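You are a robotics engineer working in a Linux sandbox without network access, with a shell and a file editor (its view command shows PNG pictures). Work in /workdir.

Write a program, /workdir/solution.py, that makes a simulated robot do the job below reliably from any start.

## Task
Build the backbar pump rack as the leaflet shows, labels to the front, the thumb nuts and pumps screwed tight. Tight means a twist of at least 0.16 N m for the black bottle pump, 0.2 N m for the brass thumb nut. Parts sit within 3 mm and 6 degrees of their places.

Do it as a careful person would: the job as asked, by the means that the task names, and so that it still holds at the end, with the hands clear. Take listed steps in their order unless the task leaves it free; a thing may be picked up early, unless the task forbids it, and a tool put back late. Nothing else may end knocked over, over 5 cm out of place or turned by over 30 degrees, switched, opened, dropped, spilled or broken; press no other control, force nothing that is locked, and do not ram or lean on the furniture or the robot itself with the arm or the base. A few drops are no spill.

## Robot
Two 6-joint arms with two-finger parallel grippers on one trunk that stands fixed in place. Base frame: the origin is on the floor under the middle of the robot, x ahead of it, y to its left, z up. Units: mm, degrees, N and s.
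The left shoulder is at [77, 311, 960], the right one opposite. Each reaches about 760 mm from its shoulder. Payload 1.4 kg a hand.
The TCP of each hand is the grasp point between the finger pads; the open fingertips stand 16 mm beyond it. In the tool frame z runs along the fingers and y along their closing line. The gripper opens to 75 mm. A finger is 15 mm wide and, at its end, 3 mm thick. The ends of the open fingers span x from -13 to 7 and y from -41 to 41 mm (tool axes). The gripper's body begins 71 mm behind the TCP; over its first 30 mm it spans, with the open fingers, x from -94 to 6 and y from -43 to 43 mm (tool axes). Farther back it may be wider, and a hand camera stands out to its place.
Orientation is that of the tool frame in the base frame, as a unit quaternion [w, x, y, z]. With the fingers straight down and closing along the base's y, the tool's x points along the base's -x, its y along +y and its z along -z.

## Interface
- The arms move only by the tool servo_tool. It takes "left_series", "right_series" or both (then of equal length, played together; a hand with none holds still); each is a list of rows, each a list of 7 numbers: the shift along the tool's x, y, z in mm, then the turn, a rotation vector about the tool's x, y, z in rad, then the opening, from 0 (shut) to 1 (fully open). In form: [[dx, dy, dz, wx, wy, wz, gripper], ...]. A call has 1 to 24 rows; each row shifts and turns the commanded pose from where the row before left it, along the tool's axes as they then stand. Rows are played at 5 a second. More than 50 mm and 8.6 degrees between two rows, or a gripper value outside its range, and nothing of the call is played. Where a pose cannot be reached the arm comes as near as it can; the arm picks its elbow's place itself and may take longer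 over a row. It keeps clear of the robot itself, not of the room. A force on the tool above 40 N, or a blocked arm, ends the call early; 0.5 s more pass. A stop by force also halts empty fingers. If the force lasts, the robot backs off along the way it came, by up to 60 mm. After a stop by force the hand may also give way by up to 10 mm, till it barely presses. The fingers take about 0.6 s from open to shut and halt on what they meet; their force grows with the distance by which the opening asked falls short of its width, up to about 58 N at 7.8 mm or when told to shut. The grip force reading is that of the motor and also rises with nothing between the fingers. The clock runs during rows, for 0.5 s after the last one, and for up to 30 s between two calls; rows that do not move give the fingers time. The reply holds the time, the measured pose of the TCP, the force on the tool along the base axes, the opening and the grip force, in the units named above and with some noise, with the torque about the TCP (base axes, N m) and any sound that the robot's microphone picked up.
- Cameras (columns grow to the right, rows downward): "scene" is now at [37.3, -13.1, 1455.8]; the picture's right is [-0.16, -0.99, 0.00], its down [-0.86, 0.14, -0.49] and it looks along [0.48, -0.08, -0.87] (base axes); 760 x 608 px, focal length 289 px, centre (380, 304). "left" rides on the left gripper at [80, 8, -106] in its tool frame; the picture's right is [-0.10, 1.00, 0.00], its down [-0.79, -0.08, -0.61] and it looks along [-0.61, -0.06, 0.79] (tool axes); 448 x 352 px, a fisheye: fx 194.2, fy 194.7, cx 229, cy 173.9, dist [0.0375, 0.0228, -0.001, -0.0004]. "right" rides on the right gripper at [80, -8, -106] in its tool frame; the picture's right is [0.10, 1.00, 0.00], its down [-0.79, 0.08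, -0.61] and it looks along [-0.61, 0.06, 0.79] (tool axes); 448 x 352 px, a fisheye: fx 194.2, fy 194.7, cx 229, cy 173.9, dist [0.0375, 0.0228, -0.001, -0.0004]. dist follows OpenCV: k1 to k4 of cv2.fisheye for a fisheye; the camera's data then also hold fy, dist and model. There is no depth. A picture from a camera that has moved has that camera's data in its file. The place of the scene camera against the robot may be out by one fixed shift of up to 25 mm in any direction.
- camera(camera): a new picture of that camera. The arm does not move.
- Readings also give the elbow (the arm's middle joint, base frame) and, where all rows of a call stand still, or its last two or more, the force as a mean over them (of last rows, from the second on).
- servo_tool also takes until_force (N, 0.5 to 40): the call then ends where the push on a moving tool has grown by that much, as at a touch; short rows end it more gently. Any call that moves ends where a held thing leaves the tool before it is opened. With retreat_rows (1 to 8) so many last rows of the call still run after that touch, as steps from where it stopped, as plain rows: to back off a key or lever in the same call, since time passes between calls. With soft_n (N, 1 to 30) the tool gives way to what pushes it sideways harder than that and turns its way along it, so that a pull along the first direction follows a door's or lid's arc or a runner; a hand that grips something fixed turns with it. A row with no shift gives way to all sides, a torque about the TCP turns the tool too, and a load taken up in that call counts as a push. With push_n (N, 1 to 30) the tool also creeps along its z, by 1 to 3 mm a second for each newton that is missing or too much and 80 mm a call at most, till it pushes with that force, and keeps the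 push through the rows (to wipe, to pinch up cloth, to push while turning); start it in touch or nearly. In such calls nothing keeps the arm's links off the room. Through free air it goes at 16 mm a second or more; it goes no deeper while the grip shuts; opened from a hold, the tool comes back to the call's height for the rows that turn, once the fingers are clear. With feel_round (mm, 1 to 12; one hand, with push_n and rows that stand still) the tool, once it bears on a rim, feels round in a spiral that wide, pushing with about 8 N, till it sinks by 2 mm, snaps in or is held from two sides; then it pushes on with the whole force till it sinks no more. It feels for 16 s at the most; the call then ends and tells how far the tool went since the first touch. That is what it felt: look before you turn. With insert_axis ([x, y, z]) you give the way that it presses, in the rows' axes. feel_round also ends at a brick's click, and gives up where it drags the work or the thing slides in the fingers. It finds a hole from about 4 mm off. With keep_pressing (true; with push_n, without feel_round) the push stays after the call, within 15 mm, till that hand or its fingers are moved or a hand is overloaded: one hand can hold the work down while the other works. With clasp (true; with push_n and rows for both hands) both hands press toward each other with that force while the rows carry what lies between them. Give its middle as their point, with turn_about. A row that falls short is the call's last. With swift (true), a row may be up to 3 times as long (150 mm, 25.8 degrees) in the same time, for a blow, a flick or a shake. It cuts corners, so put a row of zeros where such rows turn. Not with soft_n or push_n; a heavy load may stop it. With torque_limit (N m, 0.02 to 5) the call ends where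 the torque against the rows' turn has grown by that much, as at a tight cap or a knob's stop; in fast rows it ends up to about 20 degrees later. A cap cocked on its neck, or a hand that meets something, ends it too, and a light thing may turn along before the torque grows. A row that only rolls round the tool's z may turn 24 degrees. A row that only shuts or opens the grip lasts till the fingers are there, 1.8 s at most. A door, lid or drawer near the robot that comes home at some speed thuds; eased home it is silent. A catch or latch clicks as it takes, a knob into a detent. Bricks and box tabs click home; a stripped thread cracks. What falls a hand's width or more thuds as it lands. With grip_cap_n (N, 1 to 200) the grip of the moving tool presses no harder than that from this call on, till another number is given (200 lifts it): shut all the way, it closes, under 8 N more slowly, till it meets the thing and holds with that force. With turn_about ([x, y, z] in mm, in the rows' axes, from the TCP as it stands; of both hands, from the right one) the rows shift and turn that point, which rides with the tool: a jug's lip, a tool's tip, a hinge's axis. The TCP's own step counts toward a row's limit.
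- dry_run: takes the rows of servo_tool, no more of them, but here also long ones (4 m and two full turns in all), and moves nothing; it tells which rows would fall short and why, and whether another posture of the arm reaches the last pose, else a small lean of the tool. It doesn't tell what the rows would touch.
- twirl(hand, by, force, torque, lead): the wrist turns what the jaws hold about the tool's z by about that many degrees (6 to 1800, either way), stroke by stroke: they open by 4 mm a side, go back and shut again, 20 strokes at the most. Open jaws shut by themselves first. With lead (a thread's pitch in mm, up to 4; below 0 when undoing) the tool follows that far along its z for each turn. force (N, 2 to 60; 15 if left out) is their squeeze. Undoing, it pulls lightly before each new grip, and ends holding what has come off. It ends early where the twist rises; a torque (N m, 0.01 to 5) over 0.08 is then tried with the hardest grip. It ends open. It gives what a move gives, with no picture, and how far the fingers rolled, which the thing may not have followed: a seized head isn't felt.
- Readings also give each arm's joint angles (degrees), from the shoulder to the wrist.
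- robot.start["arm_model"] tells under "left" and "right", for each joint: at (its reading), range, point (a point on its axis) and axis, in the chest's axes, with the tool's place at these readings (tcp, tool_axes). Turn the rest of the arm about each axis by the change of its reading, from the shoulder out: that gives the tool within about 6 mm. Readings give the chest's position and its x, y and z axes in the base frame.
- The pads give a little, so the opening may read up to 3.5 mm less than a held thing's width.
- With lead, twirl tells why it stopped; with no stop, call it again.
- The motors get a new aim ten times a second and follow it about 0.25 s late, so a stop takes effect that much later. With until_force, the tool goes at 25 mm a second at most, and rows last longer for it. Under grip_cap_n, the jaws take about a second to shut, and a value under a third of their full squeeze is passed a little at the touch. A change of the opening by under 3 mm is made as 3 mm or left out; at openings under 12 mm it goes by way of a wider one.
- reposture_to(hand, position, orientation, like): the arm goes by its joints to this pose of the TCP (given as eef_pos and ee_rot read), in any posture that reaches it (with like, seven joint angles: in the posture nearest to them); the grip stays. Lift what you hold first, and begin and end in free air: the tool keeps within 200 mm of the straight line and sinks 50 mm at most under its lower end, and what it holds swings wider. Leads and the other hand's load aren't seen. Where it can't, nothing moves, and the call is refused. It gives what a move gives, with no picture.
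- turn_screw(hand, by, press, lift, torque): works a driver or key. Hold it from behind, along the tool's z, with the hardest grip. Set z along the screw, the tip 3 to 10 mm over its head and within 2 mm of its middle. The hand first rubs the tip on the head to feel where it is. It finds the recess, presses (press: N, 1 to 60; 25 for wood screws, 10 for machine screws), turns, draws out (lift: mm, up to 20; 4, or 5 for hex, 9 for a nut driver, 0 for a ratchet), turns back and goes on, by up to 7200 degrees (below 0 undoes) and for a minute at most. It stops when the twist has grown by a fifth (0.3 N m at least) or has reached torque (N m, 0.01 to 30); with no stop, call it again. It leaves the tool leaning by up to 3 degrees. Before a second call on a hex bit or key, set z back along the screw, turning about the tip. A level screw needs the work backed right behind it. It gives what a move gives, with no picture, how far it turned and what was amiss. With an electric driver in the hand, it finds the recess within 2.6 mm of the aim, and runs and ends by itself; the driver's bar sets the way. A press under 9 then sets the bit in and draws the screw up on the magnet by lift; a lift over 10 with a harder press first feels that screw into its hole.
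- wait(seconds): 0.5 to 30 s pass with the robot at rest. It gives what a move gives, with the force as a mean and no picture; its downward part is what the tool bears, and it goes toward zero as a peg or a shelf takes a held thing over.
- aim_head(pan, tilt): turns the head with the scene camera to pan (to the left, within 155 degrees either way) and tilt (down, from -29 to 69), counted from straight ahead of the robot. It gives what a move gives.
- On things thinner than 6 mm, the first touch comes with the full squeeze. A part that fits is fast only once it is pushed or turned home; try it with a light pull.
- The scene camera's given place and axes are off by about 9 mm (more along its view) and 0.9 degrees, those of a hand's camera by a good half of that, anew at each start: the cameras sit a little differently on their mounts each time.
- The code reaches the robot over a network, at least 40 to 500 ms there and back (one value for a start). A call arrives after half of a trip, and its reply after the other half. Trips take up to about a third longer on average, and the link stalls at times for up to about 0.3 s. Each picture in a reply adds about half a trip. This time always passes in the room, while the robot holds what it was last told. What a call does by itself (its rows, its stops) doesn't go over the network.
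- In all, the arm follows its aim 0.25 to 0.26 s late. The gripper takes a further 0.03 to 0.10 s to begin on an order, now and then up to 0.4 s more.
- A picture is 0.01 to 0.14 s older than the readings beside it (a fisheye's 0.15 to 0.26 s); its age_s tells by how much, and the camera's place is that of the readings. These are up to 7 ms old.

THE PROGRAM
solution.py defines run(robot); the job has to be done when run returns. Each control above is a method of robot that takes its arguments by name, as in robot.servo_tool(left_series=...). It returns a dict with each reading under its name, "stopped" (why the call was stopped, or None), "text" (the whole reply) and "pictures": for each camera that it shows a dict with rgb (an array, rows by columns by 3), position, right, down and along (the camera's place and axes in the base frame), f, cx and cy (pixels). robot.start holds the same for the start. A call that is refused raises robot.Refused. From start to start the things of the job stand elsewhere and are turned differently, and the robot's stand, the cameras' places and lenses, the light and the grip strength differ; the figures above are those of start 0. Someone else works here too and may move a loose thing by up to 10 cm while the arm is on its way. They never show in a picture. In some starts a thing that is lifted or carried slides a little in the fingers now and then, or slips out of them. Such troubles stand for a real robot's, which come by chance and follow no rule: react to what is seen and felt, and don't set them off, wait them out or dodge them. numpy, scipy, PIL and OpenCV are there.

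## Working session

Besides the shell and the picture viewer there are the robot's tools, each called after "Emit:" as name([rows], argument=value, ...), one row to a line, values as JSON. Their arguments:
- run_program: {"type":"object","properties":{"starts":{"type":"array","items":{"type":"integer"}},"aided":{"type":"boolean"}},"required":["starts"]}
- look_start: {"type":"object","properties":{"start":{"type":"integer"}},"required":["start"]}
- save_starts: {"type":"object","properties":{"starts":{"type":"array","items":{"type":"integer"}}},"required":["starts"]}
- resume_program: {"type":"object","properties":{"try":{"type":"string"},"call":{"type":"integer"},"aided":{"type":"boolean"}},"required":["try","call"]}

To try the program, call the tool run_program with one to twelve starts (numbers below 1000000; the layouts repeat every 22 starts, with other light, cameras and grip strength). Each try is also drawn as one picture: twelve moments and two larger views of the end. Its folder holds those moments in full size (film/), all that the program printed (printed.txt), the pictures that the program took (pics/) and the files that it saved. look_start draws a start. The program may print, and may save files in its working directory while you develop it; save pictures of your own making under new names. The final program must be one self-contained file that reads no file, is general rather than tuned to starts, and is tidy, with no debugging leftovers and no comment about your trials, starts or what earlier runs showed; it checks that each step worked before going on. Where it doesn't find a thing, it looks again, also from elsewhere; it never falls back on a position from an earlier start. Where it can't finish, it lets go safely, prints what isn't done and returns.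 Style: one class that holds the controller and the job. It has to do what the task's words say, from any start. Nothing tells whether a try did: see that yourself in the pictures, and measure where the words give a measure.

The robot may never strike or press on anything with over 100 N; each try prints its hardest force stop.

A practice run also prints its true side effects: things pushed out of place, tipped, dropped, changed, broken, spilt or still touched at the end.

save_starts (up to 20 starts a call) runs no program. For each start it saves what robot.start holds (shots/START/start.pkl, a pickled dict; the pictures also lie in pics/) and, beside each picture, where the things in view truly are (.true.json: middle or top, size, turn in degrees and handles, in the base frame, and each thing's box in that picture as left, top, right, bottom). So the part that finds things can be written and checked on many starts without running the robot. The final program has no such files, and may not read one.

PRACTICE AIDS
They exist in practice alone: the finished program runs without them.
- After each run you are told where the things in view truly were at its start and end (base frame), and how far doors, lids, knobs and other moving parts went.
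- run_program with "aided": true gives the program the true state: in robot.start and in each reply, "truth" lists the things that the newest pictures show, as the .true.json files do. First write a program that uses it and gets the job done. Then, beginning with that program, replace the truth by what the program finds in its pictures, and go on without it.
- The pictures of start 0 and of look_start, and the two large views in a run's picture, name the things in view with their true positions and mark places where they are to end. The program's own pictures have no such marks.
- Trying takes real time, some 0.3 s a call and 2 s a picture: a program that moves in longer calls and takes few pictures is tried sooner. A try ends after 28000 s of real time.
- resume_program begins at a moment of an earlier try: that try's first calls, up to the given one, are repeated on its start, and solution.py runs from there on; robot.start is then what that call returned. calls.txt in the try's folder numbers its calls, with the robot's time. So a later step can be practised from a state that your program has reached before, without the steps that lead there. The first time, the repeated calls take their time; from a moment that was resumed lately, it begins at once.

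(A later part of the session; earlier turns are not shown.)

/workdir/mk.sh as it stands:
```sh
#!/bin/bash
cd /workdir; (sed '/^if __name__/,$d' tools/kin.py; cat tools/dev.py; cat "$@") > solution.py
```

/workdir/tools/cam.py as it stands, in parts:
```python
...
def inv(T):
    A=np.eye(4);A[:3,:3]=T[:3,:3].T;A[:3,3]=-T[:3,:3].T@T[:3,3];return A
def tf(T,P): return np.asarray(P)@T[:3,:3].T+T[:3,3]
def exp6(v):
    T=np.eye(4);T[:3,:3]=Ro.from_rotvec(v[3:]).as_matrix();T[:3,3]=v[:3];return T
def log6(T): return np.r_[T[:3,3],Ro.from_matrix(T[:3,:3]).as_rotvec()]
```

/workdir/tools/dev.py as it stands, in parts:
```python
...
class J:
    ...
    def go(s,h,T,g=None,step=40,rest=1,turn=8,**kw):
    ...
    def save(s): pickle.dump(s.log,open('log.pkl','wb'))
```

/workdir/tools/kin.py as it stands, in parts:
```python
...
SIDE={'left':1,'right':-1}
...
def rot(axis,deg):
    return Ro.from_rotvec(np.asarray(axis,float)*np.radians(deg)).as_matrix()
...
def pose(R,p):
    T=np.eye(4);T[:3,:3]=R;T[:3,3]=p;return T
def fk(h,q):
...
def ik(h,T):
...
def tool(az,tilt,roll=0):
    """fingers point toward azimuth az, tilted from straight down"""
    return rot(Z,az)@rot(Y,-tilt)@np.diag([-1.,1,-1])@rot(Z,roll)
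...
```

```bash
cd /workdir; cat > tools/kfit.py <<'E'
import sys,pickle
sys.path.insert(0,'/workdir/tools')
from cam import *
from kin import *
from scipy.optimize import least_squares
np.set_printoptions(precision=2,suppress=True,linewidth=170)
def grav(h,q):
    def U(q):
        s=SIDE[h];R=rot(Y,q[1]);e=R@[0,0,264];R=R@rot(Y,q[2]-90);w=e+R@[245,0,60];T=fk(h,q)
        g=tf(T,[-40,0,-120])[2]-960
        return 9.81e-3*(1.3*e[2]/2+1.0*(e[2]+w[2])/2+.4*w[2]+.9*g)
    return np.array([-(U(q+.1*np.eye(6)[i])-U(q-.1*np.eye(6)[i]))/np.radians(.2) for i in range(6)])
def load(run):
    L=[e for e in pickle.load(open(run+'/log.pkl','rb')) if e['kind']=='pic' and e['h']!='scene']
    B=pickle.load(open(run+'/ba.pkl','rb'));D=[]
    for e,T,T0 in zip(L,B['T'],B['T0']):
        h=e['h'];r=e['read'];M=pose(Ro.from_quat(r[h+'_ee_rot'],scalar_first=True).as_matrix(),r[h+'_eef_pos'])
        q=np.delete(r[h+'_joint angles'],2);qc=ik(h,e['cmd'][h])[0]
        D.append(dict(h=h,q=q,M=M,T=T,T0=T0,tau=grav(h,q),lag=qc-q,e=e))
    return D,B
if __name__=='__main__':
  for run in sys.argv[1:]:
    D,B=load(run)
    for h in SIDE:
        E=np.array([log6(inv(d['M'])@d['T0']) for d in D if d['h']==h]);print(h,'mount',E.mean(0),E.std(0))
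    for mode in ['off','off+sag','off+sag+play','off+sag+play+sign']:
        def res(x):
            G=exp6(x[:6]*[1,1,1,.01,.01,.01]);out=[]
            for d in D:
                y=x[7:37] if d['h']=='left' else x[37:]
                dq=y[:6].copy()
                if 'sag' in mode: dq+=y[12:18]*d['tau']
                if 'play' in mode: dq+=y[18:24]*np.tanh(d['lag']/.1)
                if 'sign' in mode: dq+=y[24:30]*np.tanh(d['tau']/.03)*[0,0,0,0,1,1]
                C=fk(d['h'],d['q']+dq)@inv(fk(d['h'],d['q']))@d['T0']@exp6(y[6:12]*[1,1,1,.01745,.01745,.01745])
                T=d['T'].copy();T[:3,3]=(T[:3,3]-[400,0,950])*(1+x[6]*.01);T=G@T;T[:3,3]+=[400,0,950]
                out.append(log6(inv(C)@T)*[1,1,1,300,300,300])
            return np.r_[np.ravel(out),x[:7]*.01,x[7:]*np.tile(np.r_[[.15]*6,[.15]*3,[1]*3,[.3]*18],2)]
        x=least_squares(res,np.zeros(67),max_nfev=6).x;r=res(x)[:6*len(D)].reshape(-1,6)
        print(mode,'rms mm',r[:,:3].std(0),'deg',r[:,3:].std(0)/300*57.3,'G',x[:7])
        for y in (x[7:37],x[37:]): print('   off',y[:6],'mount',y[6:12],'sag',y[12:18],'play',y[18:24],y[28:30])
    pickle.dump(x,open(run+'/kfit.pkl','wb'))
E
python3 tools/kfit.py runs/006_start13 runs/006_start1
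```

```text
left mount [  78.96    8.69 -105.12   -0.5    -0.55    1.6 ] [0.5  0.59 0.19 0.   0.   0.  ]
right mount [  80.42   -7.55 -106.03   -0.53   -0.48    1.42] [0.23 0.39 0.23 0.   0.   0.  ]
off rms mm [0.74 0.47 0.59] deg [0.12 0.13 0.1 ] G [-2.03 -6.03 -5.49  0.09 -1.48 -1.12 -0.17]
   off [ 0.98  0.47 -0.11 -2.37  0.41  2.97] mount [-0.4  -5.22 -5.79  0.3   0.34  0.24] sag [ 0. -0.  0.  0.  0. -0.] play [-0.  0. -0.  0.  0. -0.] [-0. -0.]
   off [-1.01  0.4   0.61 -0.87  1.24  3.53] mount [-1.41 -4.07 -3.31 -0.77 -0.12  0.19] sag [0. 0. 0. 0. 0. 0.] play [0. 0. 0. 0. 0. 0.] [0. 0.]
off+sag rms mm [0.71 0.43 0.55] deg [0.09 0.13 0.09] G [-3.27 -6.19 -3.67  0.03 -1.42 -1.19 -0.32]
   off [ 1.05 -0.18 -1.43 -1.9   0.34  2.97] mount [-0.62 -5.73 -5.02  0.23  0.39  0.25] sag [ 0.    0.06  0.23  0.33  1.03 -0.42] play [-0. -0.  0. -0. -0.  0.] [-0. -0.]
   off [-0.95 -0.18  0.53 -0.48  1.29  3.64] mount [-1.25 -4.64 -2.67 -0.91 -0.12  0.15] sag [ 0.    0.05 -0.04  0.82  1.15  0.5 ] play [0. 0. 0. 0. 0. 0.] [0. 0.]
off+sag+play rms mm [0.57 0.39 0.5 ] deg [0.08 0.11 0.07] G [-3.27 -6.14 -3.33 -0.05 -1.33 -1.14 -0.3 ]
   off [ 0.99 -0.15 -0.99 -1.95  0.29  2.97] mount [-0.64 -5.17 -5.48  0.21  0.38  0.25] sag [-0.    0.06  0.15  0.32  0.85 -0.53] play [-0.12 -0.04 -0.02 -0.02 -0.09 -0.05] [ 0. -0.]
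   off [-0.94 -0.17  0.16 -0.43  1.29  3.63] mount [-1.31 -4.11 -3.12 -0.88 -0.11  0.14] sag [0.   0.06 0.02 0.74 0.97 0.29] play [-0.08 -0.05 -0.05 -0.03 -0.04 -0.06] [0. 0.]
off+sag+play+sign rms mm [0.57 0.39 0.5 ] deg [0.08 0.11 0.07] G [-3.28 -6.13 -3.18 -0.05 -1.35 -1.14 -0.31]
   off [ 0.99 -0.17 -0.99 -1.95  0.3   2.97] mount [-0.65 -5.1  -5.48  0.21  0.38  0.25] sag [-0.    0.06  0.15  0.32  0.85 -0.01] play [-0.12 -0.04 -0.02 -0.02 -0.09 -0.05] [ 0.   -0.27]
   off [-0.94 -0.18  0.08 -0.39  1.29  3.63] mount [-1.28 -4.1  -3.05 -0.91 -0.11  0.15] sag [-0.    0.06  0.04  0.75  0.25  0.  ] play [-0.08 -0.05 -0.05 -0.03 -0.04 -0.05] [0.1  0.18]
left mount [  78.82    8.47 -105.14   -0.5    -0.55    1.6 ] [0.37 0.57 0.21 0.   0.   0.  ]
right mount [  80.34   -7.47 -105.9    -0.53   -0.48    1.42] [0.27 0.41 0.17 0.   0.   0.  ]
off rms mm [0.63 0.48 0.55] deg [0.09 0.12 0.11] G [-4.68 -0.   -3.55 -0.17  1.86  3.8  -1.47]
   off [-0.39  0.37  1.02  1.63  0.92  4.48] mount [-3.13  3.75  3.65 -0.15  0.01  0.11] sag [-0. -0. -0.  0.  0.  0.] play [ 0. -0.  0. -0.  0. -0.] [0. 0.]
   off [ 1.31  0.51  0.71 -0.62  1.87 -2.29] mount [-0.42  1.99  2.79  0.11 -0.01 -0.13] sag [0. 0. 0. 0. 0. 0.] play [0. 0. 0. 0. 0. 0.] [0. 0.]
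off+sag rms mm [0.61 0.49 0.54] deg [0.07 0.12 0.11] G [-5.47 -0.37 -1.73 -0.21  1.91  3.68 -1.55]
   off [-0.3   0.11 -0.07  2.02  0.89  4.49] mount [-3.21  3.69  3.9  -0.19  0.03  0.1 ] sag [-0.    0.02  0.16  0.26  0.56  0.28] play [ 0. -0. -0.  0.  0.  0.] [ 0. -0.]
   off [ 1.3   0.03  1.22 -0.22  1.86 -2.23] mount [-0.22  1.71  3.11  0.05 -0.04 -0.16] sag [-0.    0.04 -0.16  0.58  0.89  0.69] play [0. 0. 0. 0. 0. 0.] [0. 0.]
off+sag+play rms mm [0.41 0.39 0.4 ] deg [0.05 0.08 0.07] G [-5.42  0.05 -1.19 -0.19  1.97  3.81 -1.56]
   off [-0.32  0.04  0.09  2.14  0.87  4.5 ] mount [-3.24  3.98  3.33 -0.27  0.06  0.12] sag [0.   0.04 0.12 0.21 0.86 0.25] play [-0.17 -0.07 -0.02 -0.03 -0.07 -0.04] [-0. -0.]
   off [ 1.34  0.08  0.61 -0.23  1.85 -2.25] mount [-0.41  2.63  2.86  0.07 -0.04 -0.16] sag [-0.    0.04 -0.03  0.39  0.52  0.16] play [-0.11 -0.06 -0.03 -0.01 -0.08 -0.05] [0. 0.]
off+sag+play+sign rms mm [0.41 0.39 0.4 ] deg [0.05 0.08 0.07] G [-5.42  0.06 -1.28 -0.19  1.97  3.81 -1.56]
   off [-0.31  0.04  0.08  2.15  0.87  4.49] mount [-3.25  3.92  3.4  -0.29  0.07  0.12] sag [-0.    0.04  0.12  0.23  0.32  0.01] play [-0.17 -0.08 -0.02 -0.02 -0.07 -0.03] [0.06 0.21]
   off [ 1.34  0.1   0.57 -0.22  1.85 -2.26] mount [-0.4   2.6   2.93  0.05 -0.04 -0.15] sag [-0.    0.04 -0.02  0.4   0.21  0.  ] play [-0.11 -0.06 -0.03 -0.01 -0.09 -0.05] [0.04 0.11]
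```

```bash
cd /workdir
cat > tools/plot.py <<'E'
import numpy as np,cv2
def plots(fn,items,cols=3,w=520,h=330):
    W=np.full((-(-len(items)//cols)*h,cols*w,3),255,np.uint8)
    C=[(200,0,0),(0,0,220),(0,150,0),(0,150,200),(150,0,150),(0,0,0)]
    for k,(title,series) in enumerate(items):
        im=W[k//cols*h:(k//cols+1)*h,k%cols*w:(k%cols+1)*w]
        xs=np.concatenate([s[0] for s in series]);ys=np.concatenate([s[1] for s in series])
        x0,x1,y0,y1=xs.min(),xs.max()+1e-9,ys.min(),ys.max()+1e-9
        f=lambda x,y:(int(50+(x-x0)/(x1-x0)*(w-60)),int(h-22-(y-y0)/(y1-y0)*(h-45)))
        for t in np.linspace(0,1,5):
            y=y0+t*(y1-y0);x=x0+t*(x1-x0)
            cv2.line(im,f(x0,y),f(x1,y),(230,)*3);cv2.putText(im,'%.2f'%y,(2,f(x0,y)[1]+4),0,.38,0)
            cv2.putText(im,'%.1f'%x,(f(x,y0)[0]-18,h-5),0,.38,0)
        cv2.line(im,f(x0,0),f(x1,0),(120,)*3);cv2.putText(im,title,(60,14),0,.45,0)
        for c,s in zip(C*5,series):
            P=[f(*p) for p in zip(s[0],s[1])]
            for p in P: cv2.circle(im,p,2,c,-1)
            if len(s)>2: cv2.polylines(im,[np.array(P)],False,c)
    cv2.imwrite(fn,W)
E
cat > tools/fr1.py <<'E'
from kfit import *
from plot import plots
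S=[[] for _ in range(12)]
for run in ['runs/006_start13','runs/006_start1']:
    D,B=load(run)
    for h in SIDE:
        d=[a for a in D if a['h']==h];qc=np.array([a['q']+a['lag'] for a in d]);lag=np.array([a['lag'] for a in d])[1:];tau=np.array([a['tau'] for a in d])[1:]
        for i in range(6):
            S[i].append((np.clip(np.diff(qc[:,i]),-20,20),lag[:,i]));S[6+i].append((tau[:,i],lag[:,i]))
plots('v/a.png',[('j%d lag vs step'%(i%6) if i<6 else 'j%d lag vs tau'%(i%6),S[i]) for i in [0,1,2,3,4,5,7,8,9]])
E
cd /workdir; PYTHONPATH=tools python3 tools/fr1.py
```

```text
Traceback (most recent call last):
  File "/workdir/tools/fr1.py", line 1, in <module>
    from kfit import *
  File "/workdir/tools/kfit.py", line 3, in <module>
    from cam import *
  File "/workdir/tools/cam.py", line 1, in <module>
    import numpy as np, cv2
ModuleNotFoundError: No module named 'cv2'
```

View /workdir/v/a.png

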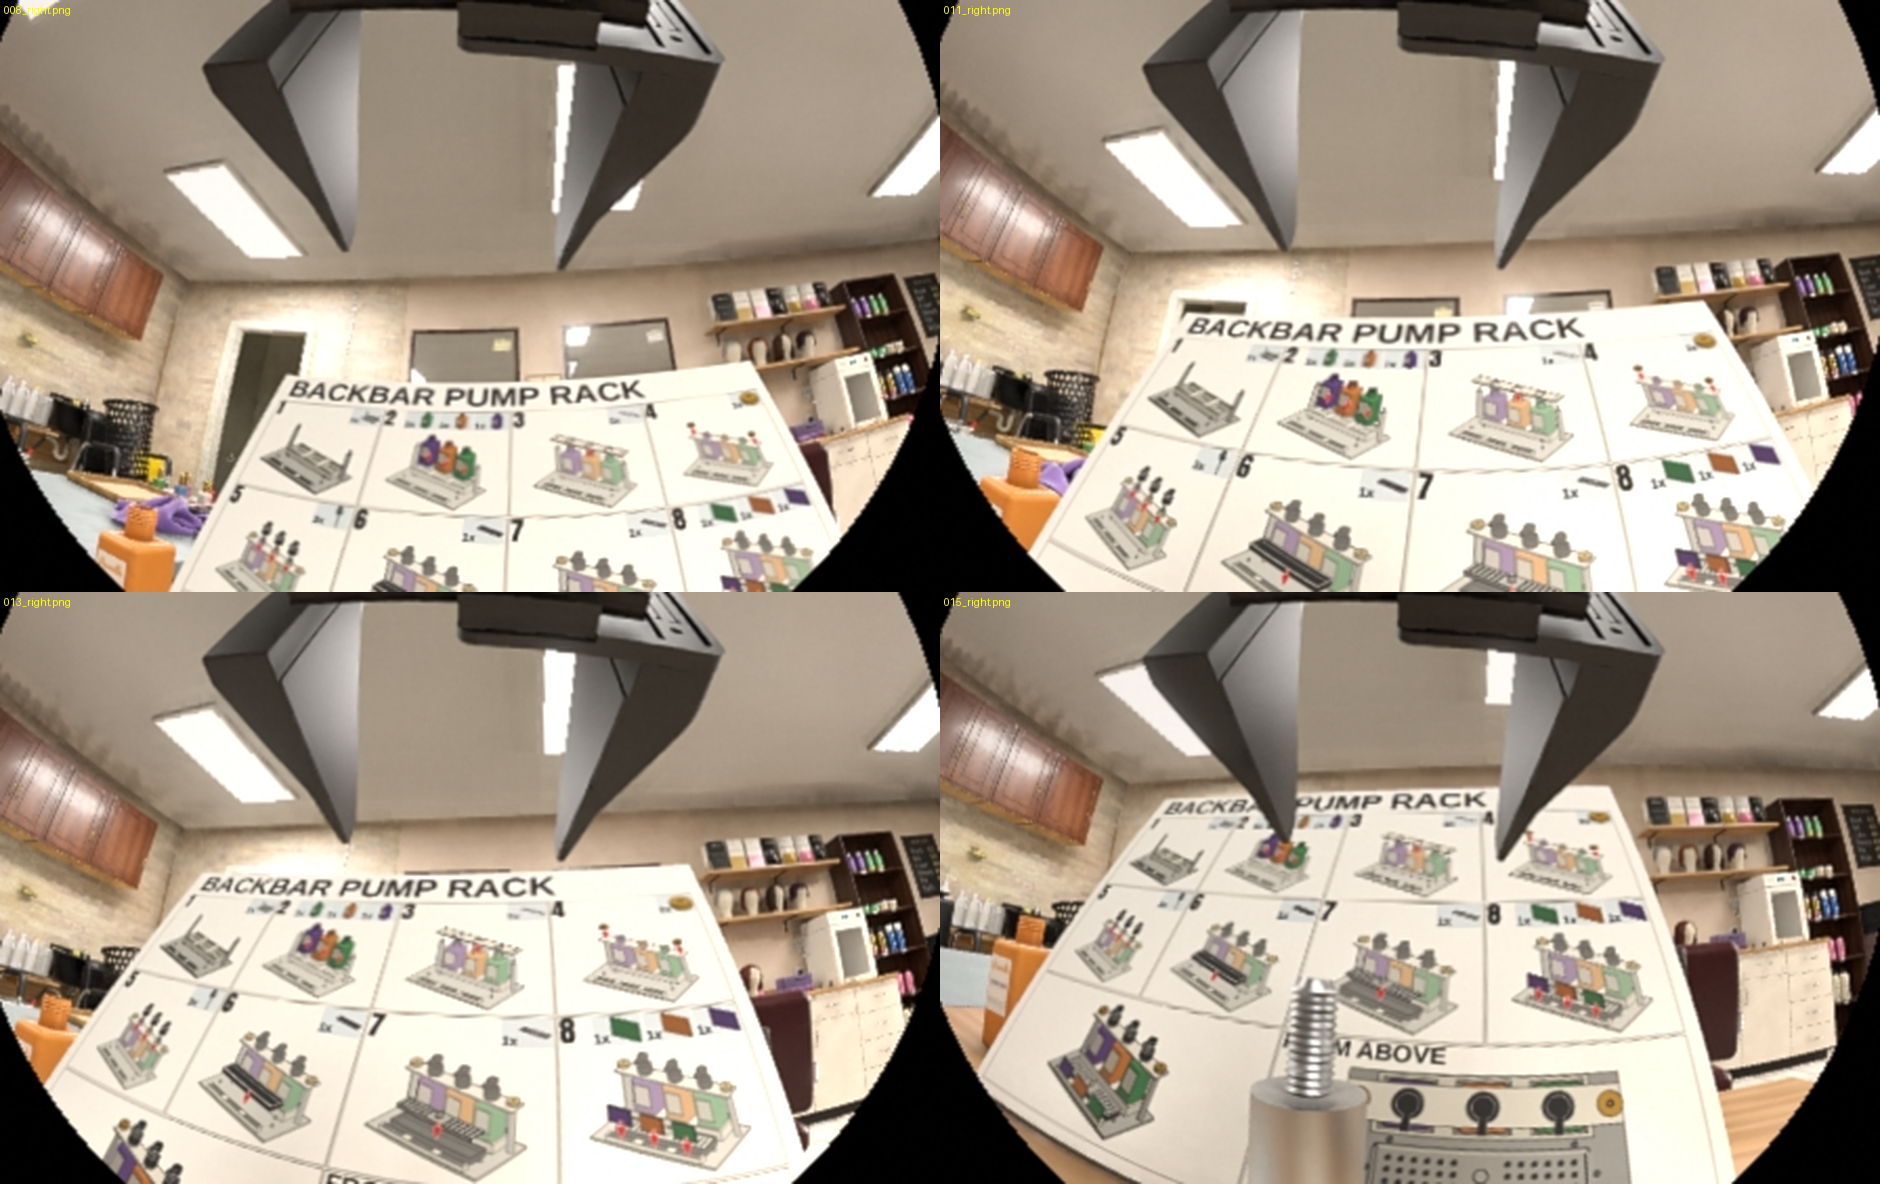

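```bash
cd /workdir; rm v/a.png; python3 tools/fr1.py
```

```text
(no output)
```

View /workdir/v/a.png

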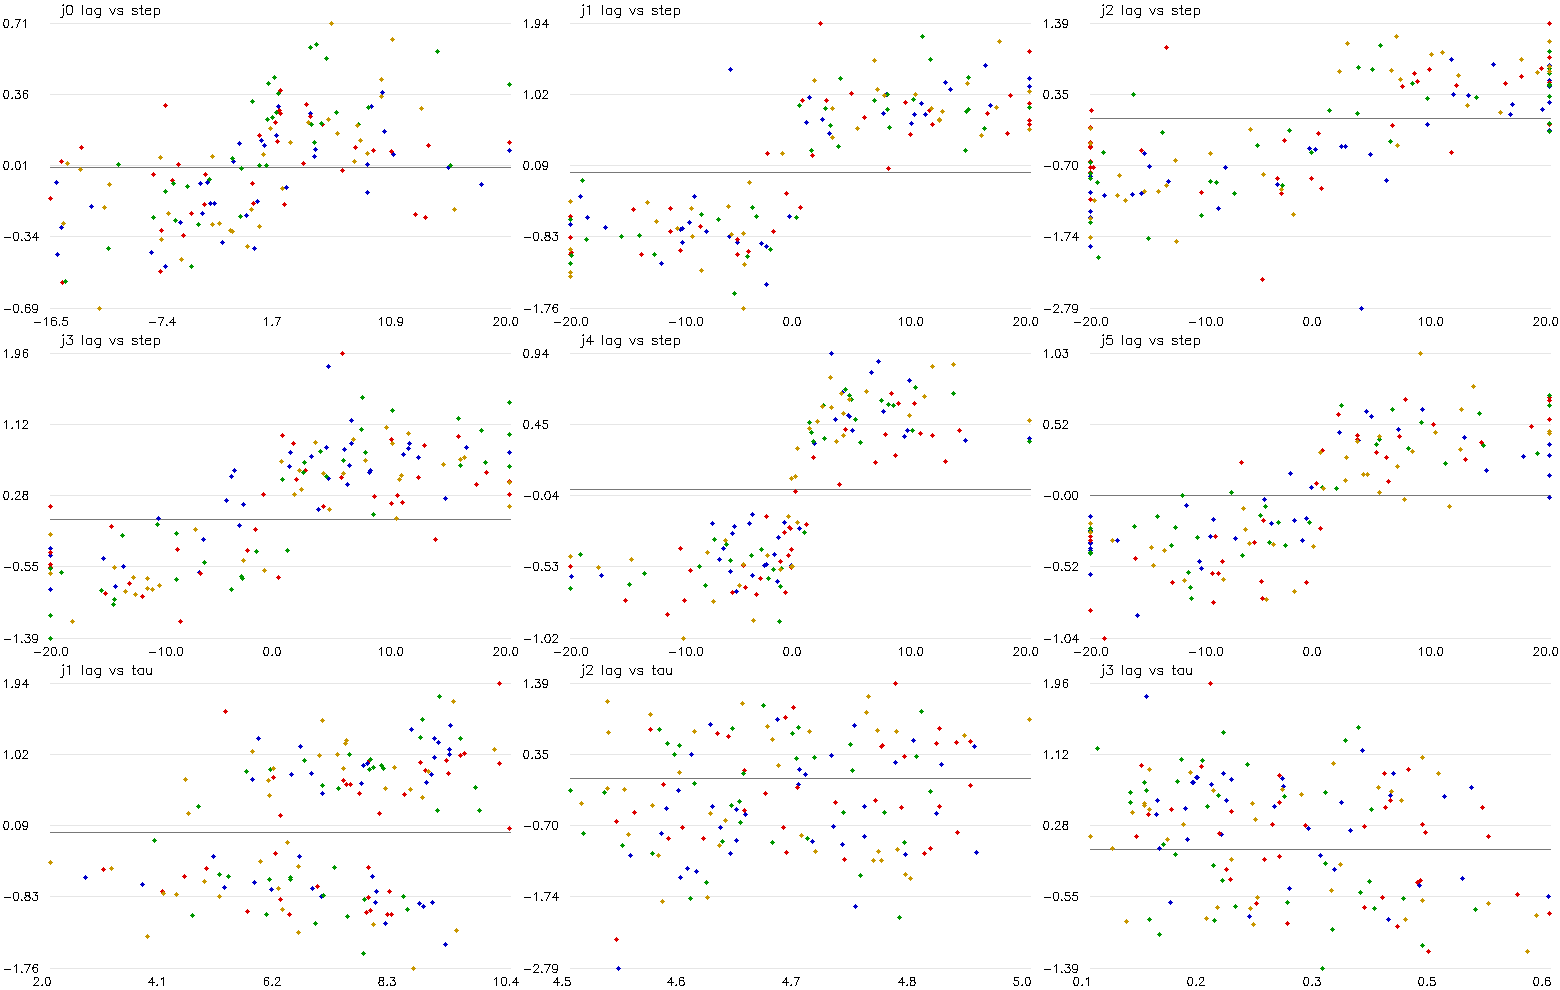

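```bash
cd /workdir; cat >> tools/dev.py <<'E'
    def path(s,h,Ts,g=None,rest=0,**kw):
        if g is not None: s.g[h]=g
        rows=[];A=s.cmd[h]
        for T in Ts:
            rows.append([*map(float,A[:3,:3].T@(T[:3,3]-A[:3,3])),*map(float,Ro.from_matrix(A[:3,:3].T@T[:3,:3]).as_rotvec()),s.g[h]]);A=T
        rows+=[[0]*6+[s.g[h]]]*rest
        s.last=s.r.servo_tool(**{h+'_series':rows},**kw);s.cmd[h]=A
        s.log.append(dict(kind='move',h=h,cmd=A,tag=getattr(s,'tag',''),**{k:v for k,v in s.last.items() if k not in('pictures','truth')}))
E
cat > tools/ex3.py <<'E'
def run(robot):
    j=J(robot);rng=np.random.default_rng(1);h='right'
    j.go('left',pose(tool(40,10),[250,480,1000]))
    T=pose(tool(10,45),[600,-280,900]);j.go(h,pose(tool(10,45),[500,-280,1000]));j.go(h,T)
    q=ik(h,T)[0];u=np.array([.5,1,-1,1,1,1])
    j.tag='stair'
    for k in list(range(1,22))+list(range(20,-6,-1)):
        j.path(h,[fk(h,q+u*.15*k)])
    j.tag='ramp'
    for a,b in [(-5,20),(20,40),(40,60),(60,40),(40,20),(20,0)]:
        j.path(h,[fk(h,q+u*.15*k) for k in np.linspace(a,b,13)[1:]])
    B=np.array([.4,1.,1.,.8,.6,.5])
    for name,amp in [('d1',np.linspace(2.2,.8,10)),('d2',np.linspace(3,1,20)),('d3',np.repeat(np.linspace(1.6,.7,10),2)),('d4',np.repeat(np.linspace(2,.8,6),2))]:
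        for rep in range(6):
            j.tag='go';qq=q+rng.uniform(-3,3,6);j.path(h,[fk(h,(qq+q)/2),fk(h,qq)])
            sg=(-1)**(np.arange(len(amp))//(2 if name in('d3','d4') else 1))
            j.tag=name;j.path(h,[fk(h,qq+a*s*B*[1,1,-1,-1,1,1]) for a,s in zip(amp,sg)]+[fk(h,qq)])
    j.save()
E
./mk.sh tools/ex3.py
cat > tools/fr2.py <<'E'
import sys
from kfit import *
from plot import plots
L=[e for e in pickle.load(open(sys.argv[1]+'/log.pkl','rb')) if e.get('tag')]
h='right'
qc=np.array([ik(h,e['cmd'])[0] for e in L]);qm=np.array([ik(h,pose(Ro.from_quat(e[h+'_ee_rot'],scalar_first=True).as_matrix(),e[h+'_eef_pos']))[0] for e in L])
tag=np.array([e['tag'] for e in L]);m=(tag=='stair')|(tag=='ramp');n=np.arange(m.sum())
plots('v/a.png',[('j%d'%i,[(n,qc[m,i]-qc[0,i],1),(n,qm[m,i]-qc[0,i],1),(n,(qc-qm)[m,i],1)]) for i in range(6)])
for t in ['go','d1','d2','d3','d4']:
    E=np.array([np.array(e[h+'_eef_pos'])-e['cmd'][:3,3] for e in L if e['tag']==t]);print(t,(qc-qm)[tag==t].mean(0),(qc-qm)[tag==t].std(0),E.mean(0),E.std(0))
print(np.diff([e['time_s'] for e in L])[[0,1,2,50,-1]])
E
```

```text
(no output)
```

Emit:
run_program(starts=[13])

```text
start 13: the program crashed; ended at 170 s after 101 calls; force stops 0; side effects: none; picture: runs/007_start13/film.png
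truly, at the start (base frame, mm): purple backbar bottle middle [581.0, 200.0, 801.0], turned -176.0 degrees; purple name tag middle [378.0, 48.0, 763.0], turned -81.0 degrees; orange backbar bottle middle [753.0, 249.0, 801.0], turned -90.0 degrees; orange name tag middle [389.0, -23.0, 763.0], turned -81.0 degrees; green backbar bottle middle [356.0, 267.0, 801.0], turned 14.0 degrees; green name tag middle [366.0, 119.0, 763.0], turned -81.0 degrees; white keeper plate middle [511.0, -185.0, 756.0], turned 2.0 degrees; black drip pan middle [549.0, -311.0, 748.0], turned -170.0 degrees; steel drip grate middle [559.0, -389.0, 752.0], turned -180.0 degrees; black bottle pump middle [429.0, 298.0, 816.0], turned -90.0 degrees; black bottle pump middle [504.0, 298.0, 816.0], turned -90.0 degrees; black bottle pump middle [579.0, 298.0, 816.0], turned -90.0 degrees; brass thumb nut middle [345.0, -233.0, 746.0], turned 2.0 degrees; brass thumb nut middle [399.0, -274.0, 746.0], turned -88.0 degrees; wooden tag holder middle [378.0, 48.0, 748.0], turned -81.0 degrees; steel pump rack middle [524.0, 15.0, 801.0], turned -90.0 degrees
truly, at the end (base frame, mm): purple backbar bottle middle [581.0, 200.0, 801.0], turned -176.0 degrees; purple name tag middle [378.0, 48.0, 763.0], turned -81.0 degrees; orange backbar bottle middle [753.0, 249.0, 801.0], turned -90.0 degrees; orange name tag middle [389.0, -23.0, 763.0], turned -81.0 degrees; green backbar bottle middle [356.0, 267.0, 801.0], turned 14.0 degrees; green name tag middle [366.0, 119.0, 763.0], turned -81.0 degrees; white keeper plate middle [511.0, -185.0, 756.0], turned 2.0 degrees; black drip pan middle [549.0, -311.0, 748.0], turned -170.0 degrees; steel drip grate middle [559.0, -389.0, 752.0], turned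 -180.0 degrees; black bottle pump middle [429.0, 298.0, 816.0], turned -90.0 degrees; black bottle pump middle [504.0, 298.0, 816.0], turned -90.0 degrees; black bottle pump middle [579.0, 298.0, 816.0], turned -90.0 degrees; brass thumb nut middle [345.0, -233.0, 746.0], turned 2.0 degrees; brass thumb nut middle [399.0, -274.0, 746.0], turned -88.0 degrees; wooden plate rest middle [511.0, -185.0, 747.0], turned -88.0 degrees; leaflet middle [769.0, -35.0, 873.0], turned -90.0 degrees
Traceback (most recent call last):
  File "solution.py", line 89, in run
    j.tag='go';qq=q+rng.uniform(-3,3,6);j.path(h,[fk(h,(qq+q)/2),fk(h,qq)])
                                        ~~~~~~^^^^^^^^^^^^^^^^^^^^^^^^^^^^^
  File "solution.py", line 73, in path
    s.last=s.r.servo_tool(**{h+'_series':rows},**kw);s.cmd[h]=A
           ~~~~~~~~~~~~~~^^^^^^^^^^^^^^^^^^^^^^^^^^^
Refused: row 1 steps farther than a row can; nothing moved
```

```bash
cd /workdir; python3 tools/fr2.py $(ls -d runs/*_start13 | tail -1)
```

```text
Traceback (most recent call last):
  File "/workdir/tools/fr2.py", line 4, in <module>
    L=[e for e in pickle.load(open(sys.argv[1]+'/log.pkl','rb')) if e.get('tag')]
                              ~~~~^^^^^^^^^^^^^^^^^^^^^^^^^^^^^
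FileNotFoundError: [Errno 2] No such file or directory: 'runs/007_start13/log.pkl'
```

View /workdir/v/a.png

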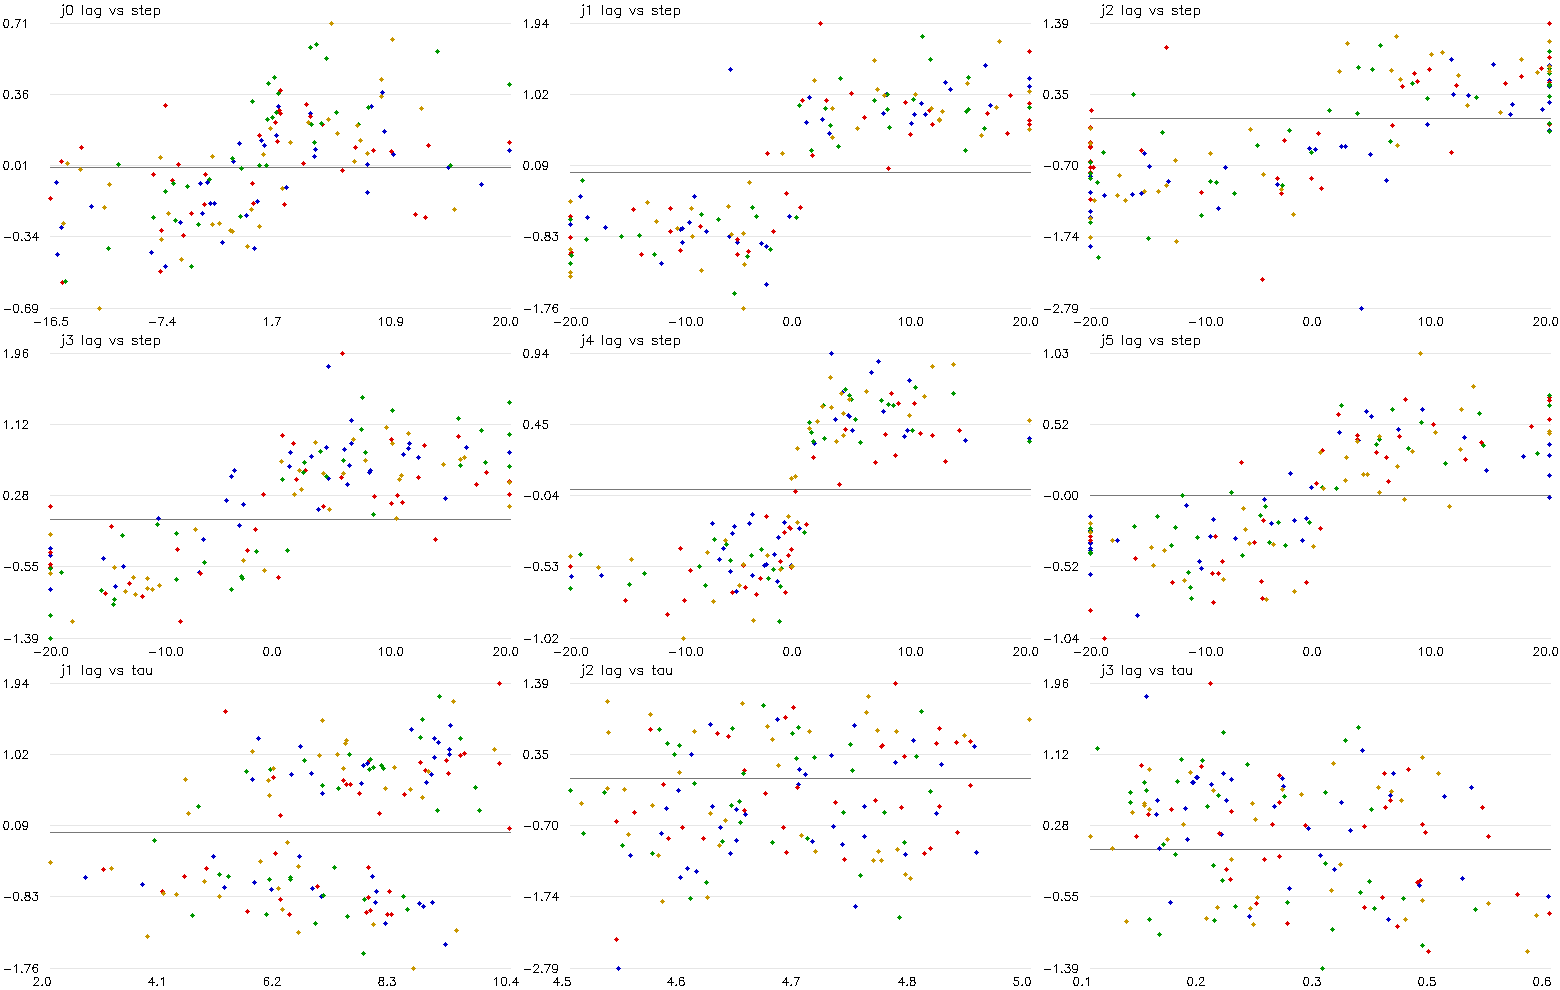

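```bash
cd /workdir; sed -i 's/^def run(robot):/def run(robot):\n    global j\n    try: job(robot)\n    finally: j.save()\ndef job(robot):\n    global j/; s/j.path(h,\[fk(h,(qq+q)\/2),fk(h,qq)\])/j.go(h,fk(h,qq),step=25)/' tools/ex3.py; ./mk.sh tools/ex3.py
```

```text
(no output)
```

Emit:
run_program(starts=[13], aided=true)

```text
start 13: the program ran to its end; ended at 185 s after 104 calls; force stops 0; side effects: none; picture: runs/008_start13/film.png
truly, at the start (base frame, mm): purple backbar bottle middle [581.0, 200.0, 801.0], turned -176.0 degrees; purple name tag middle [378.0, 48.0, 763.0], turned -81.0 degrees; orange backbar bottle middle [753.0, 249.0, 801.0], turned -90.0 degrees; orange name tag middle [389.0, -23.0, 763.0], turned -81.0 degrees; green backbar bottle middle [356.0, 267.0, 801.0], turned 14.0 degrees; green name tag middle [366.0, 119.0, 763.0], turned -81.0 degrees; white keeper plate middle [511.0, -185.0, 756.0], turned 2.0 degrees; black drip pan middle [549.0, -311.0, 748.0], turned -170.0 degrees; steel drip grate middle [559.0, -389.0, 752.0], turned -180.0 degrees; black bottle pump middle [429.0, 298.0, 816.0], turned -90.0 degrees; black bottle pump middle [504.0, 298.0, 816.0], turned -90.0 degrees; black bottle pump middle [579.0, 298.0, 816.0], turned -90.0 degrees; brass thumb nut middle [345.0, -233.0, 746.0], turned 2.0 degrees; brass thumb nut middle [399.0, -274.0, 746.0], turned -88.0 degrees; wooden tag holder middle [378.0, 48.0, 748.0], turned -81.0 degrees; steel pump rack middle [524.0, 15.0, 801.0], turned -90.0 degrees
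truly, at the end (base frame, mm): purple backbar bottle middle [581.0, 200.0, 801.0], turned -176.0 degrees; purple name tag middle [378.0, 48.0, 763.0], turned -81.0 degrees; orange backbar bottle middle [753.0, 249.0, 801.0], turned -90.0 degrees; orange name tag middle [389.0, -23.0, 763.0], turned -81.0 degrees; green backbar bottle middle [356.0, 267.0, 801.0], turned 14.0 degrees; green name tag middle [366.0, 119.0, 763.0], turned -81.0 degrees; white keeper plate middle [511.0, -185.0, 756.0], turned 2.0 degrees; black drip pan middle [549.0, -311.0, 748.0], turned -170.0 degrees; steel drip grate middle [559.0, -389.0, 752.0], turned -180.0 degrees; black bottle pump middle [429.0, 298.0, 816.0], turned -90.0 degrees; black bottle pump middle [504.0, 298.0, 816.0], turned -90.0 degrees; black bottle pump middle [579.0, 298.0, 816.0], turned -90.0 degrees; brass thumb nut middle [345.0, -233.0, 746.0], turned 2.0 degrees; brass thumb nut middle [399.0, -274.0, 746.0], turned -88.0 degrees; wooden plate rest middle [511.0, -185.0, 747.0], turned -88.0 degrees; leaflet middle [769.0, -35.0, 873.0], turned -90.0 degrees
```

```bash
cd /workdir; rm v/a.png; python3 tools/fr2.py $(ls -d runs/*_start13 | tail -1)
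```

```text
go [nan nan nan nan nan nan] [nan nan nan nan nan nan] nan nan
d1 [-0.09  0.02 -0.34 -0.13 -0.03  0.01] [0.11 0.19 0.27 0.2  0.17 0.16] [-2.14  0.75 -2.3 ] [1.24 0.73 1.03]
d2 [-0.18 -0.11 -0.18 -0.2  -0.06 -0.01] [0.13 0.2  0.2  0.11 0.21 0.11] [-1.78  1.51 -2.61] [0.76 0.69 1.5 ]
d3 [-0.08 -0.14 -0.16 -0.11  0.02 -0.07] [0.07 0.21 0.17 0.21 0.15 0.09] [-1.4   0.84 -2.52] [0.73 0.61 2.03]
d4 [-0.09 -0.06 -0.26 -0.22 -0.01 -0.07] [0.07 0.25 0.15 0.18 0.16 0.1 ] [-2.08  0.84 -2.81] [0.76 0.77 2.85]
[0.8 0.8 0.8 3.  4.7]/workdir/tools/fr2.py:10: RuntimeWarning: Mean of empty slice.
  E=np.array([np.array(e[h+'_eef_pos'])-e['cmd'][:3,3] for e in L if e['tag']==t]);print(t,(qc-qm)[tag==t].mean(0),(qc-qm)[tag==t].std(0),E.mean(0),E.std(0))
numpy/_core/_methods.py:136: RuntimeWarning: invalid value encountered in divide
  ret = um.true_divide(
numpy/_core/_methods.py:222: RuntimeWarning: Degrees of freedom <= 0 for slice
  ret = _var(a, axis=axis, dtype=dtype, out=out, ddof=ddof,
numpy/_core/_methods.py:180: RuntimeWarning: invalid value encountered in divide
  arrmean = um.true_divide(arrmean, div, out=arrmean,
numpy/_core/_methods.py:211: RuntimeWarning: invalid value encountered in divide
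  ret = um.true_divide(
numpy/_core/_methods.py:144: RuntimeWarning: invalid value encountered in scalar divide
  ret = ret.dtype.type(ret / rcount)
numpy/_core/_methods.py:214: RuntimeWarning: invalid value encountered in scalar divide
  ret = ret.dtype.type(ret / rcount)
```

View /workdir/v/a.png

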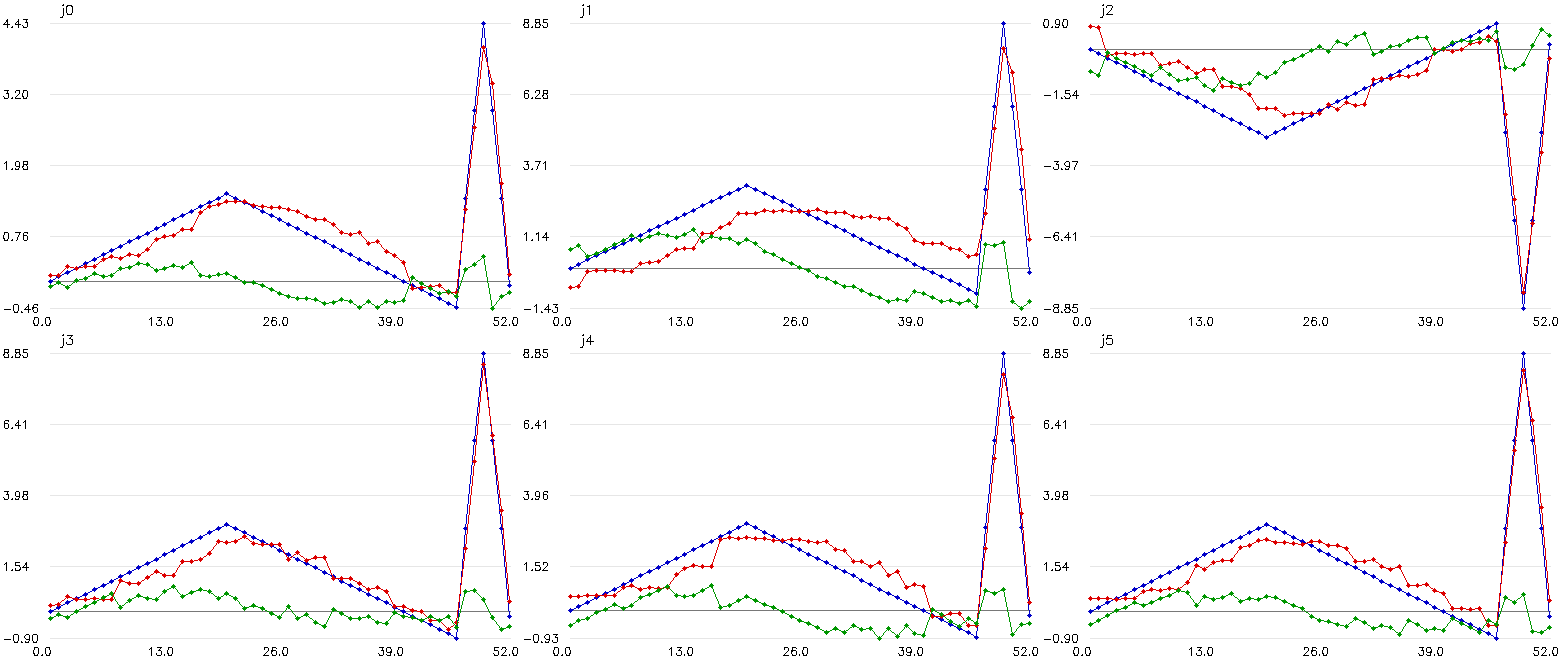

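```bash
cd /workdir; cat > tools/t.py <<'E'
import sys
from kfit import *
L=[e for e in pickle.load(open('runs/008_start13/log.pkl','rb')) if e.get('tag')=='stair']
h='right';q0=ik(h,L[0]['cmd'])[0];p0=L[0]['cmd'][:3,3]
for e in L[:40]:
    print((ik(h,e['cmd'])[0]-q0)[1].round(2),np.delete(e[h+'_joint angles'],2)-q0.round(1),np.array(e[h+'_eef_pos'])-p0,e['cmd'][:3,3]-p0,e[h+'_ft_force'])
E
python3 tools/t.py
```

```text
0.0 [ 0.1 -0.6  0.8  0.2  0.5  0.4] [-3.84 -0.19  0.56] [0. 0. 0.] [-4.0, 0.3, -0.3]
0.15 [ 0.1 -0.6  0.8  0.2  0.5  0.4] [-3.74 -0.19  0.56] [ 0.03  0.39 -0.76] [-2.9, -0.7, 0.1]
0.3 [ 0.3 -0.1 -0.1  0.4  0.6  0.4] [-0.74  1.11  1.06] [ 0.06  0.77 -1.52] [-2.4, 0.3, 0.5]
0.45 [ 0.2 -0.1 -0.1  0.4  0.6  0.5] [-0.74  0.81  0.66] [ 0.09  1.16 -2.28] [-4.6, 0.0, -1.2]
0.6 [ 0.3 -0.1 -0.1  0.4  0.6  0.5] [-0.74  1.11  0.66] [ 0.12  1.55 -3.04] [-2.8, -0.8, 0.3]
0.75 [ 0.3 -0.1 -0.2  0.4  0.6  0.5] [-0.74  1.11  0.76] [ 0.14  1.94 -3.8 ] [-2.3, 0.6, 0.4]
0.9 [ 0.3 -0.1 -0.1  0.4  0.8  0.7] [-0.74  1.61  0.76] [ 0.17  2.33 -4.56] [-0.6, 0.9, 0.5]
1.05 [ 0.4  0.  -0.1  0.4  0.8  0.7] [-0.74  2.11  0.86] [ 0.19  2.71 -5.32] [-0.7, -0.4, 0.5]
1.2 [ 0.4  0.1 -0.3  0.8  0.8  0.8] [-1.24  2.01 -0.64] [ 0.2   3.1  -6.08] [-3.0, -1.2, 0.4]
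1.35 [ 0.5  0.2 -0.3  0.8  0.8  0.8] [-1.34  2.51 -0.94] [ 0.22  3.49 -6.83] [-3.3, -0.5, 0.4]
1.5 [ 0.5  0.3 -0.3  0.8  0.8  0.8] [-1.64  2.41 -1.94] [ 0.23  3.88 -7.59] [-2.6, -0.5, 0.4]
1.65 [ 0.5  0.6 -0.7  1.3  0.9  0.9] [-1.84  3.51 -3.04] [ 0.24  4.26 -8.35] [-3.1, -0.1, 0.4]
1.8 [ 0.7  0.7 -0.7  1.2  1.3  1.5] [-1.74  4.31 -4.24] [ 0.25  4.65 -9.1 ] [-2.0, -0.7, 0.7]
1.95 [ 0.8  0.8 -0.7  1.3  1.7  1.5] [-1.94  4.01 -5.14] [ 0.26  5.04 -9.86] [-3.2, 0.2, 0.5]
2.1 [ 0.8  0.8 -0.7  1.3  1.6  1.6] [-1.94  4.11 -5.04] [  0.26   5.43 -10.62] [-3.1, -0.8, 0.0]
2.25 [ 0.9  1.3 -1.2  1.7  1.7  1.8] [-1.54  5.21 -7.54] [  0.26   5.82 -11.37] [-3.2, -0.4, 0.4]
2.4 [ 0.9  1.3 -1.2  1.7  1.6  1.8] [-1.54  5.21 -7.44] [  0.26   6.2  -12.12] [-4.3, -0.8, 0.3]
2.55 [ 1.1  1.5 -1.3  1.7  2.4  2.2] [-1.74  5.61 -9.14] [  0.26   6.59 -12.88] [-3.4, -0.2, 0.6]
2.7 [ 1.3  1.6 -1.3  1.7  2.5  2.3] [-1.64  6.41 -9.64] [  0.25   6.98 -13.63] [-3.5, -0.7, -0.3]
2.85 [ 1.3  2.  -2.   2.3  2.6  2.4] [ -1.04   7.01 -10.54] [  0.25   7.37 -14.38] [-4.3, -0.1, 0.0]
3.0 [ 1.4  2.  -2.   2.3  2.6  2.5] [ -1.04   7.51 -10.54] [  0.24   7.76 -15.13] [-3.4, -0.4, 0.1]
2.85 [ 1.4  2.  -2.   2.3  2.6  2.4] [ -1.04   7.51 -10.54] [  0.25   7.37 -14.38] [-2.4, -0.4, -0.7]
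2.7 [ 1.4  2.1 -2.2  2.5  2.6  2.4] [ -0.84   7.51 -10.74] [  0.25   6.98 -13.63] [0.1, -0.2, -0.1]
2.55 [ 1.3  2.1 -2.2  2.3  2.5  2.4] [ -0.04   7.01 -10.14] [  0.26   6.59 -12.88] [-0.3, -0.4, 0.2]
2.4 [ 1.3  2.1 -2.2  2.3  2.5  2.4] [ -0.04   6.81 -10.24] [  0.26   6.2  -12.12] [-0.6, 0.6, 0.6]
2.25 [ 1.3  2.1 -2.2  2.3  2.5  2.4] [ -0.04   6.71 -10.14] [  0.26   5.82 -11.37] [0.6, 0.7, 0.6]
2.1 [ 1.3  2.1 -2.2  2.3  2.5  2.4] [ -0.04   6.71 -10.24] [  0.26   5.43 -10.62] [0.8, -0.3, 0.4]
1.95 [ 1.2  2.1 -1.9  1.8  2.4  2.2] [  0.36   6.51 -10.74] [ 0.26  5.04 -9.86] [2.7, 0.0, -0.2]
1.8 [ 1.2  2.1 -1.9  1.8  2.4  2.2] [  0.26   6.21 -10.84] [ 0.25  4.65 -9.1 ] [1.0, 0.8, 0.3]
1.65 [ 1.1  2.1 -1.9  1.8  2.4  2.2] [  0.26   5.21 -10.74] [ 0.24  4.26 -8.35] [0.4, 0.8, -0.7]
1.5 [ 1.1  2.1 -1.9  1.8  2.1  1.7] [  0.36   5.31 -10.54] [ 0.23  3.88 -7.59] [2.4, 1.1, -0.5]
1.35 [ 1.1  2.  -1.9  1.8  2.1  1.7] [  0.26   5.21 -10.44] [ 0.22  3.49 -6.83] [4.8, 0.1, -0.6]
1.2 [ 1.   1.9 -0.9  1.   1.8  1.8] [ -1.34   5.51 -13.14] [ 0.2   3.1  -6.08] [4.2, 0.8, -0.3]
1.05 [ 0.8  1.9 -0.9  1.   1.7  1.5] [ -1.44   4.11 -13.24] [ 0.19  2.71 -5.32] [0.8, 0.5, 0.3]
0.9 [ 0.8  1.9 -0.9  1.   1.7  1.5] [ -1.44   4.21 -13.24] [ 0.17  2.33 -4.56] [0.2, 0.6, -1.3]
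0.75 [ 0.8  1.9 -0.9  1.   1.7  1.5] [ -1.34   4.11 -13.04] [ 0.14  1.94 -3.8 ] [0.1, 0.8, -1.7]
0.6 [ 0.7  1.8 -0.9  0.7  1.3  0.9] [ -0.34   3.21 -12.24] [ 0.12  1.55 -3.04] [3.5, 0.4, 0.3]
0.45 [ 0.7  1.6 -0.8  0.7  1.3  0.9] [ -0.54   3.11 -10.74] [ 0.09  1.16 -2.28] [4.3, 0.5, -0.2]
0.3 [ 0.5  1.5 -0.8  0.7  0.9  0.9] [ -0.74   3.11 -10.24] [ 0.06  0.77 -1.52] [4.0, 0.0, 0.2]
0.15 [0.4 1.1 0.  0.2 0.9 0.7] [-1.74  2.01 -9.44] [ 0.03  0.39 -0.76] [2.7, 0.9, -1.2]
```

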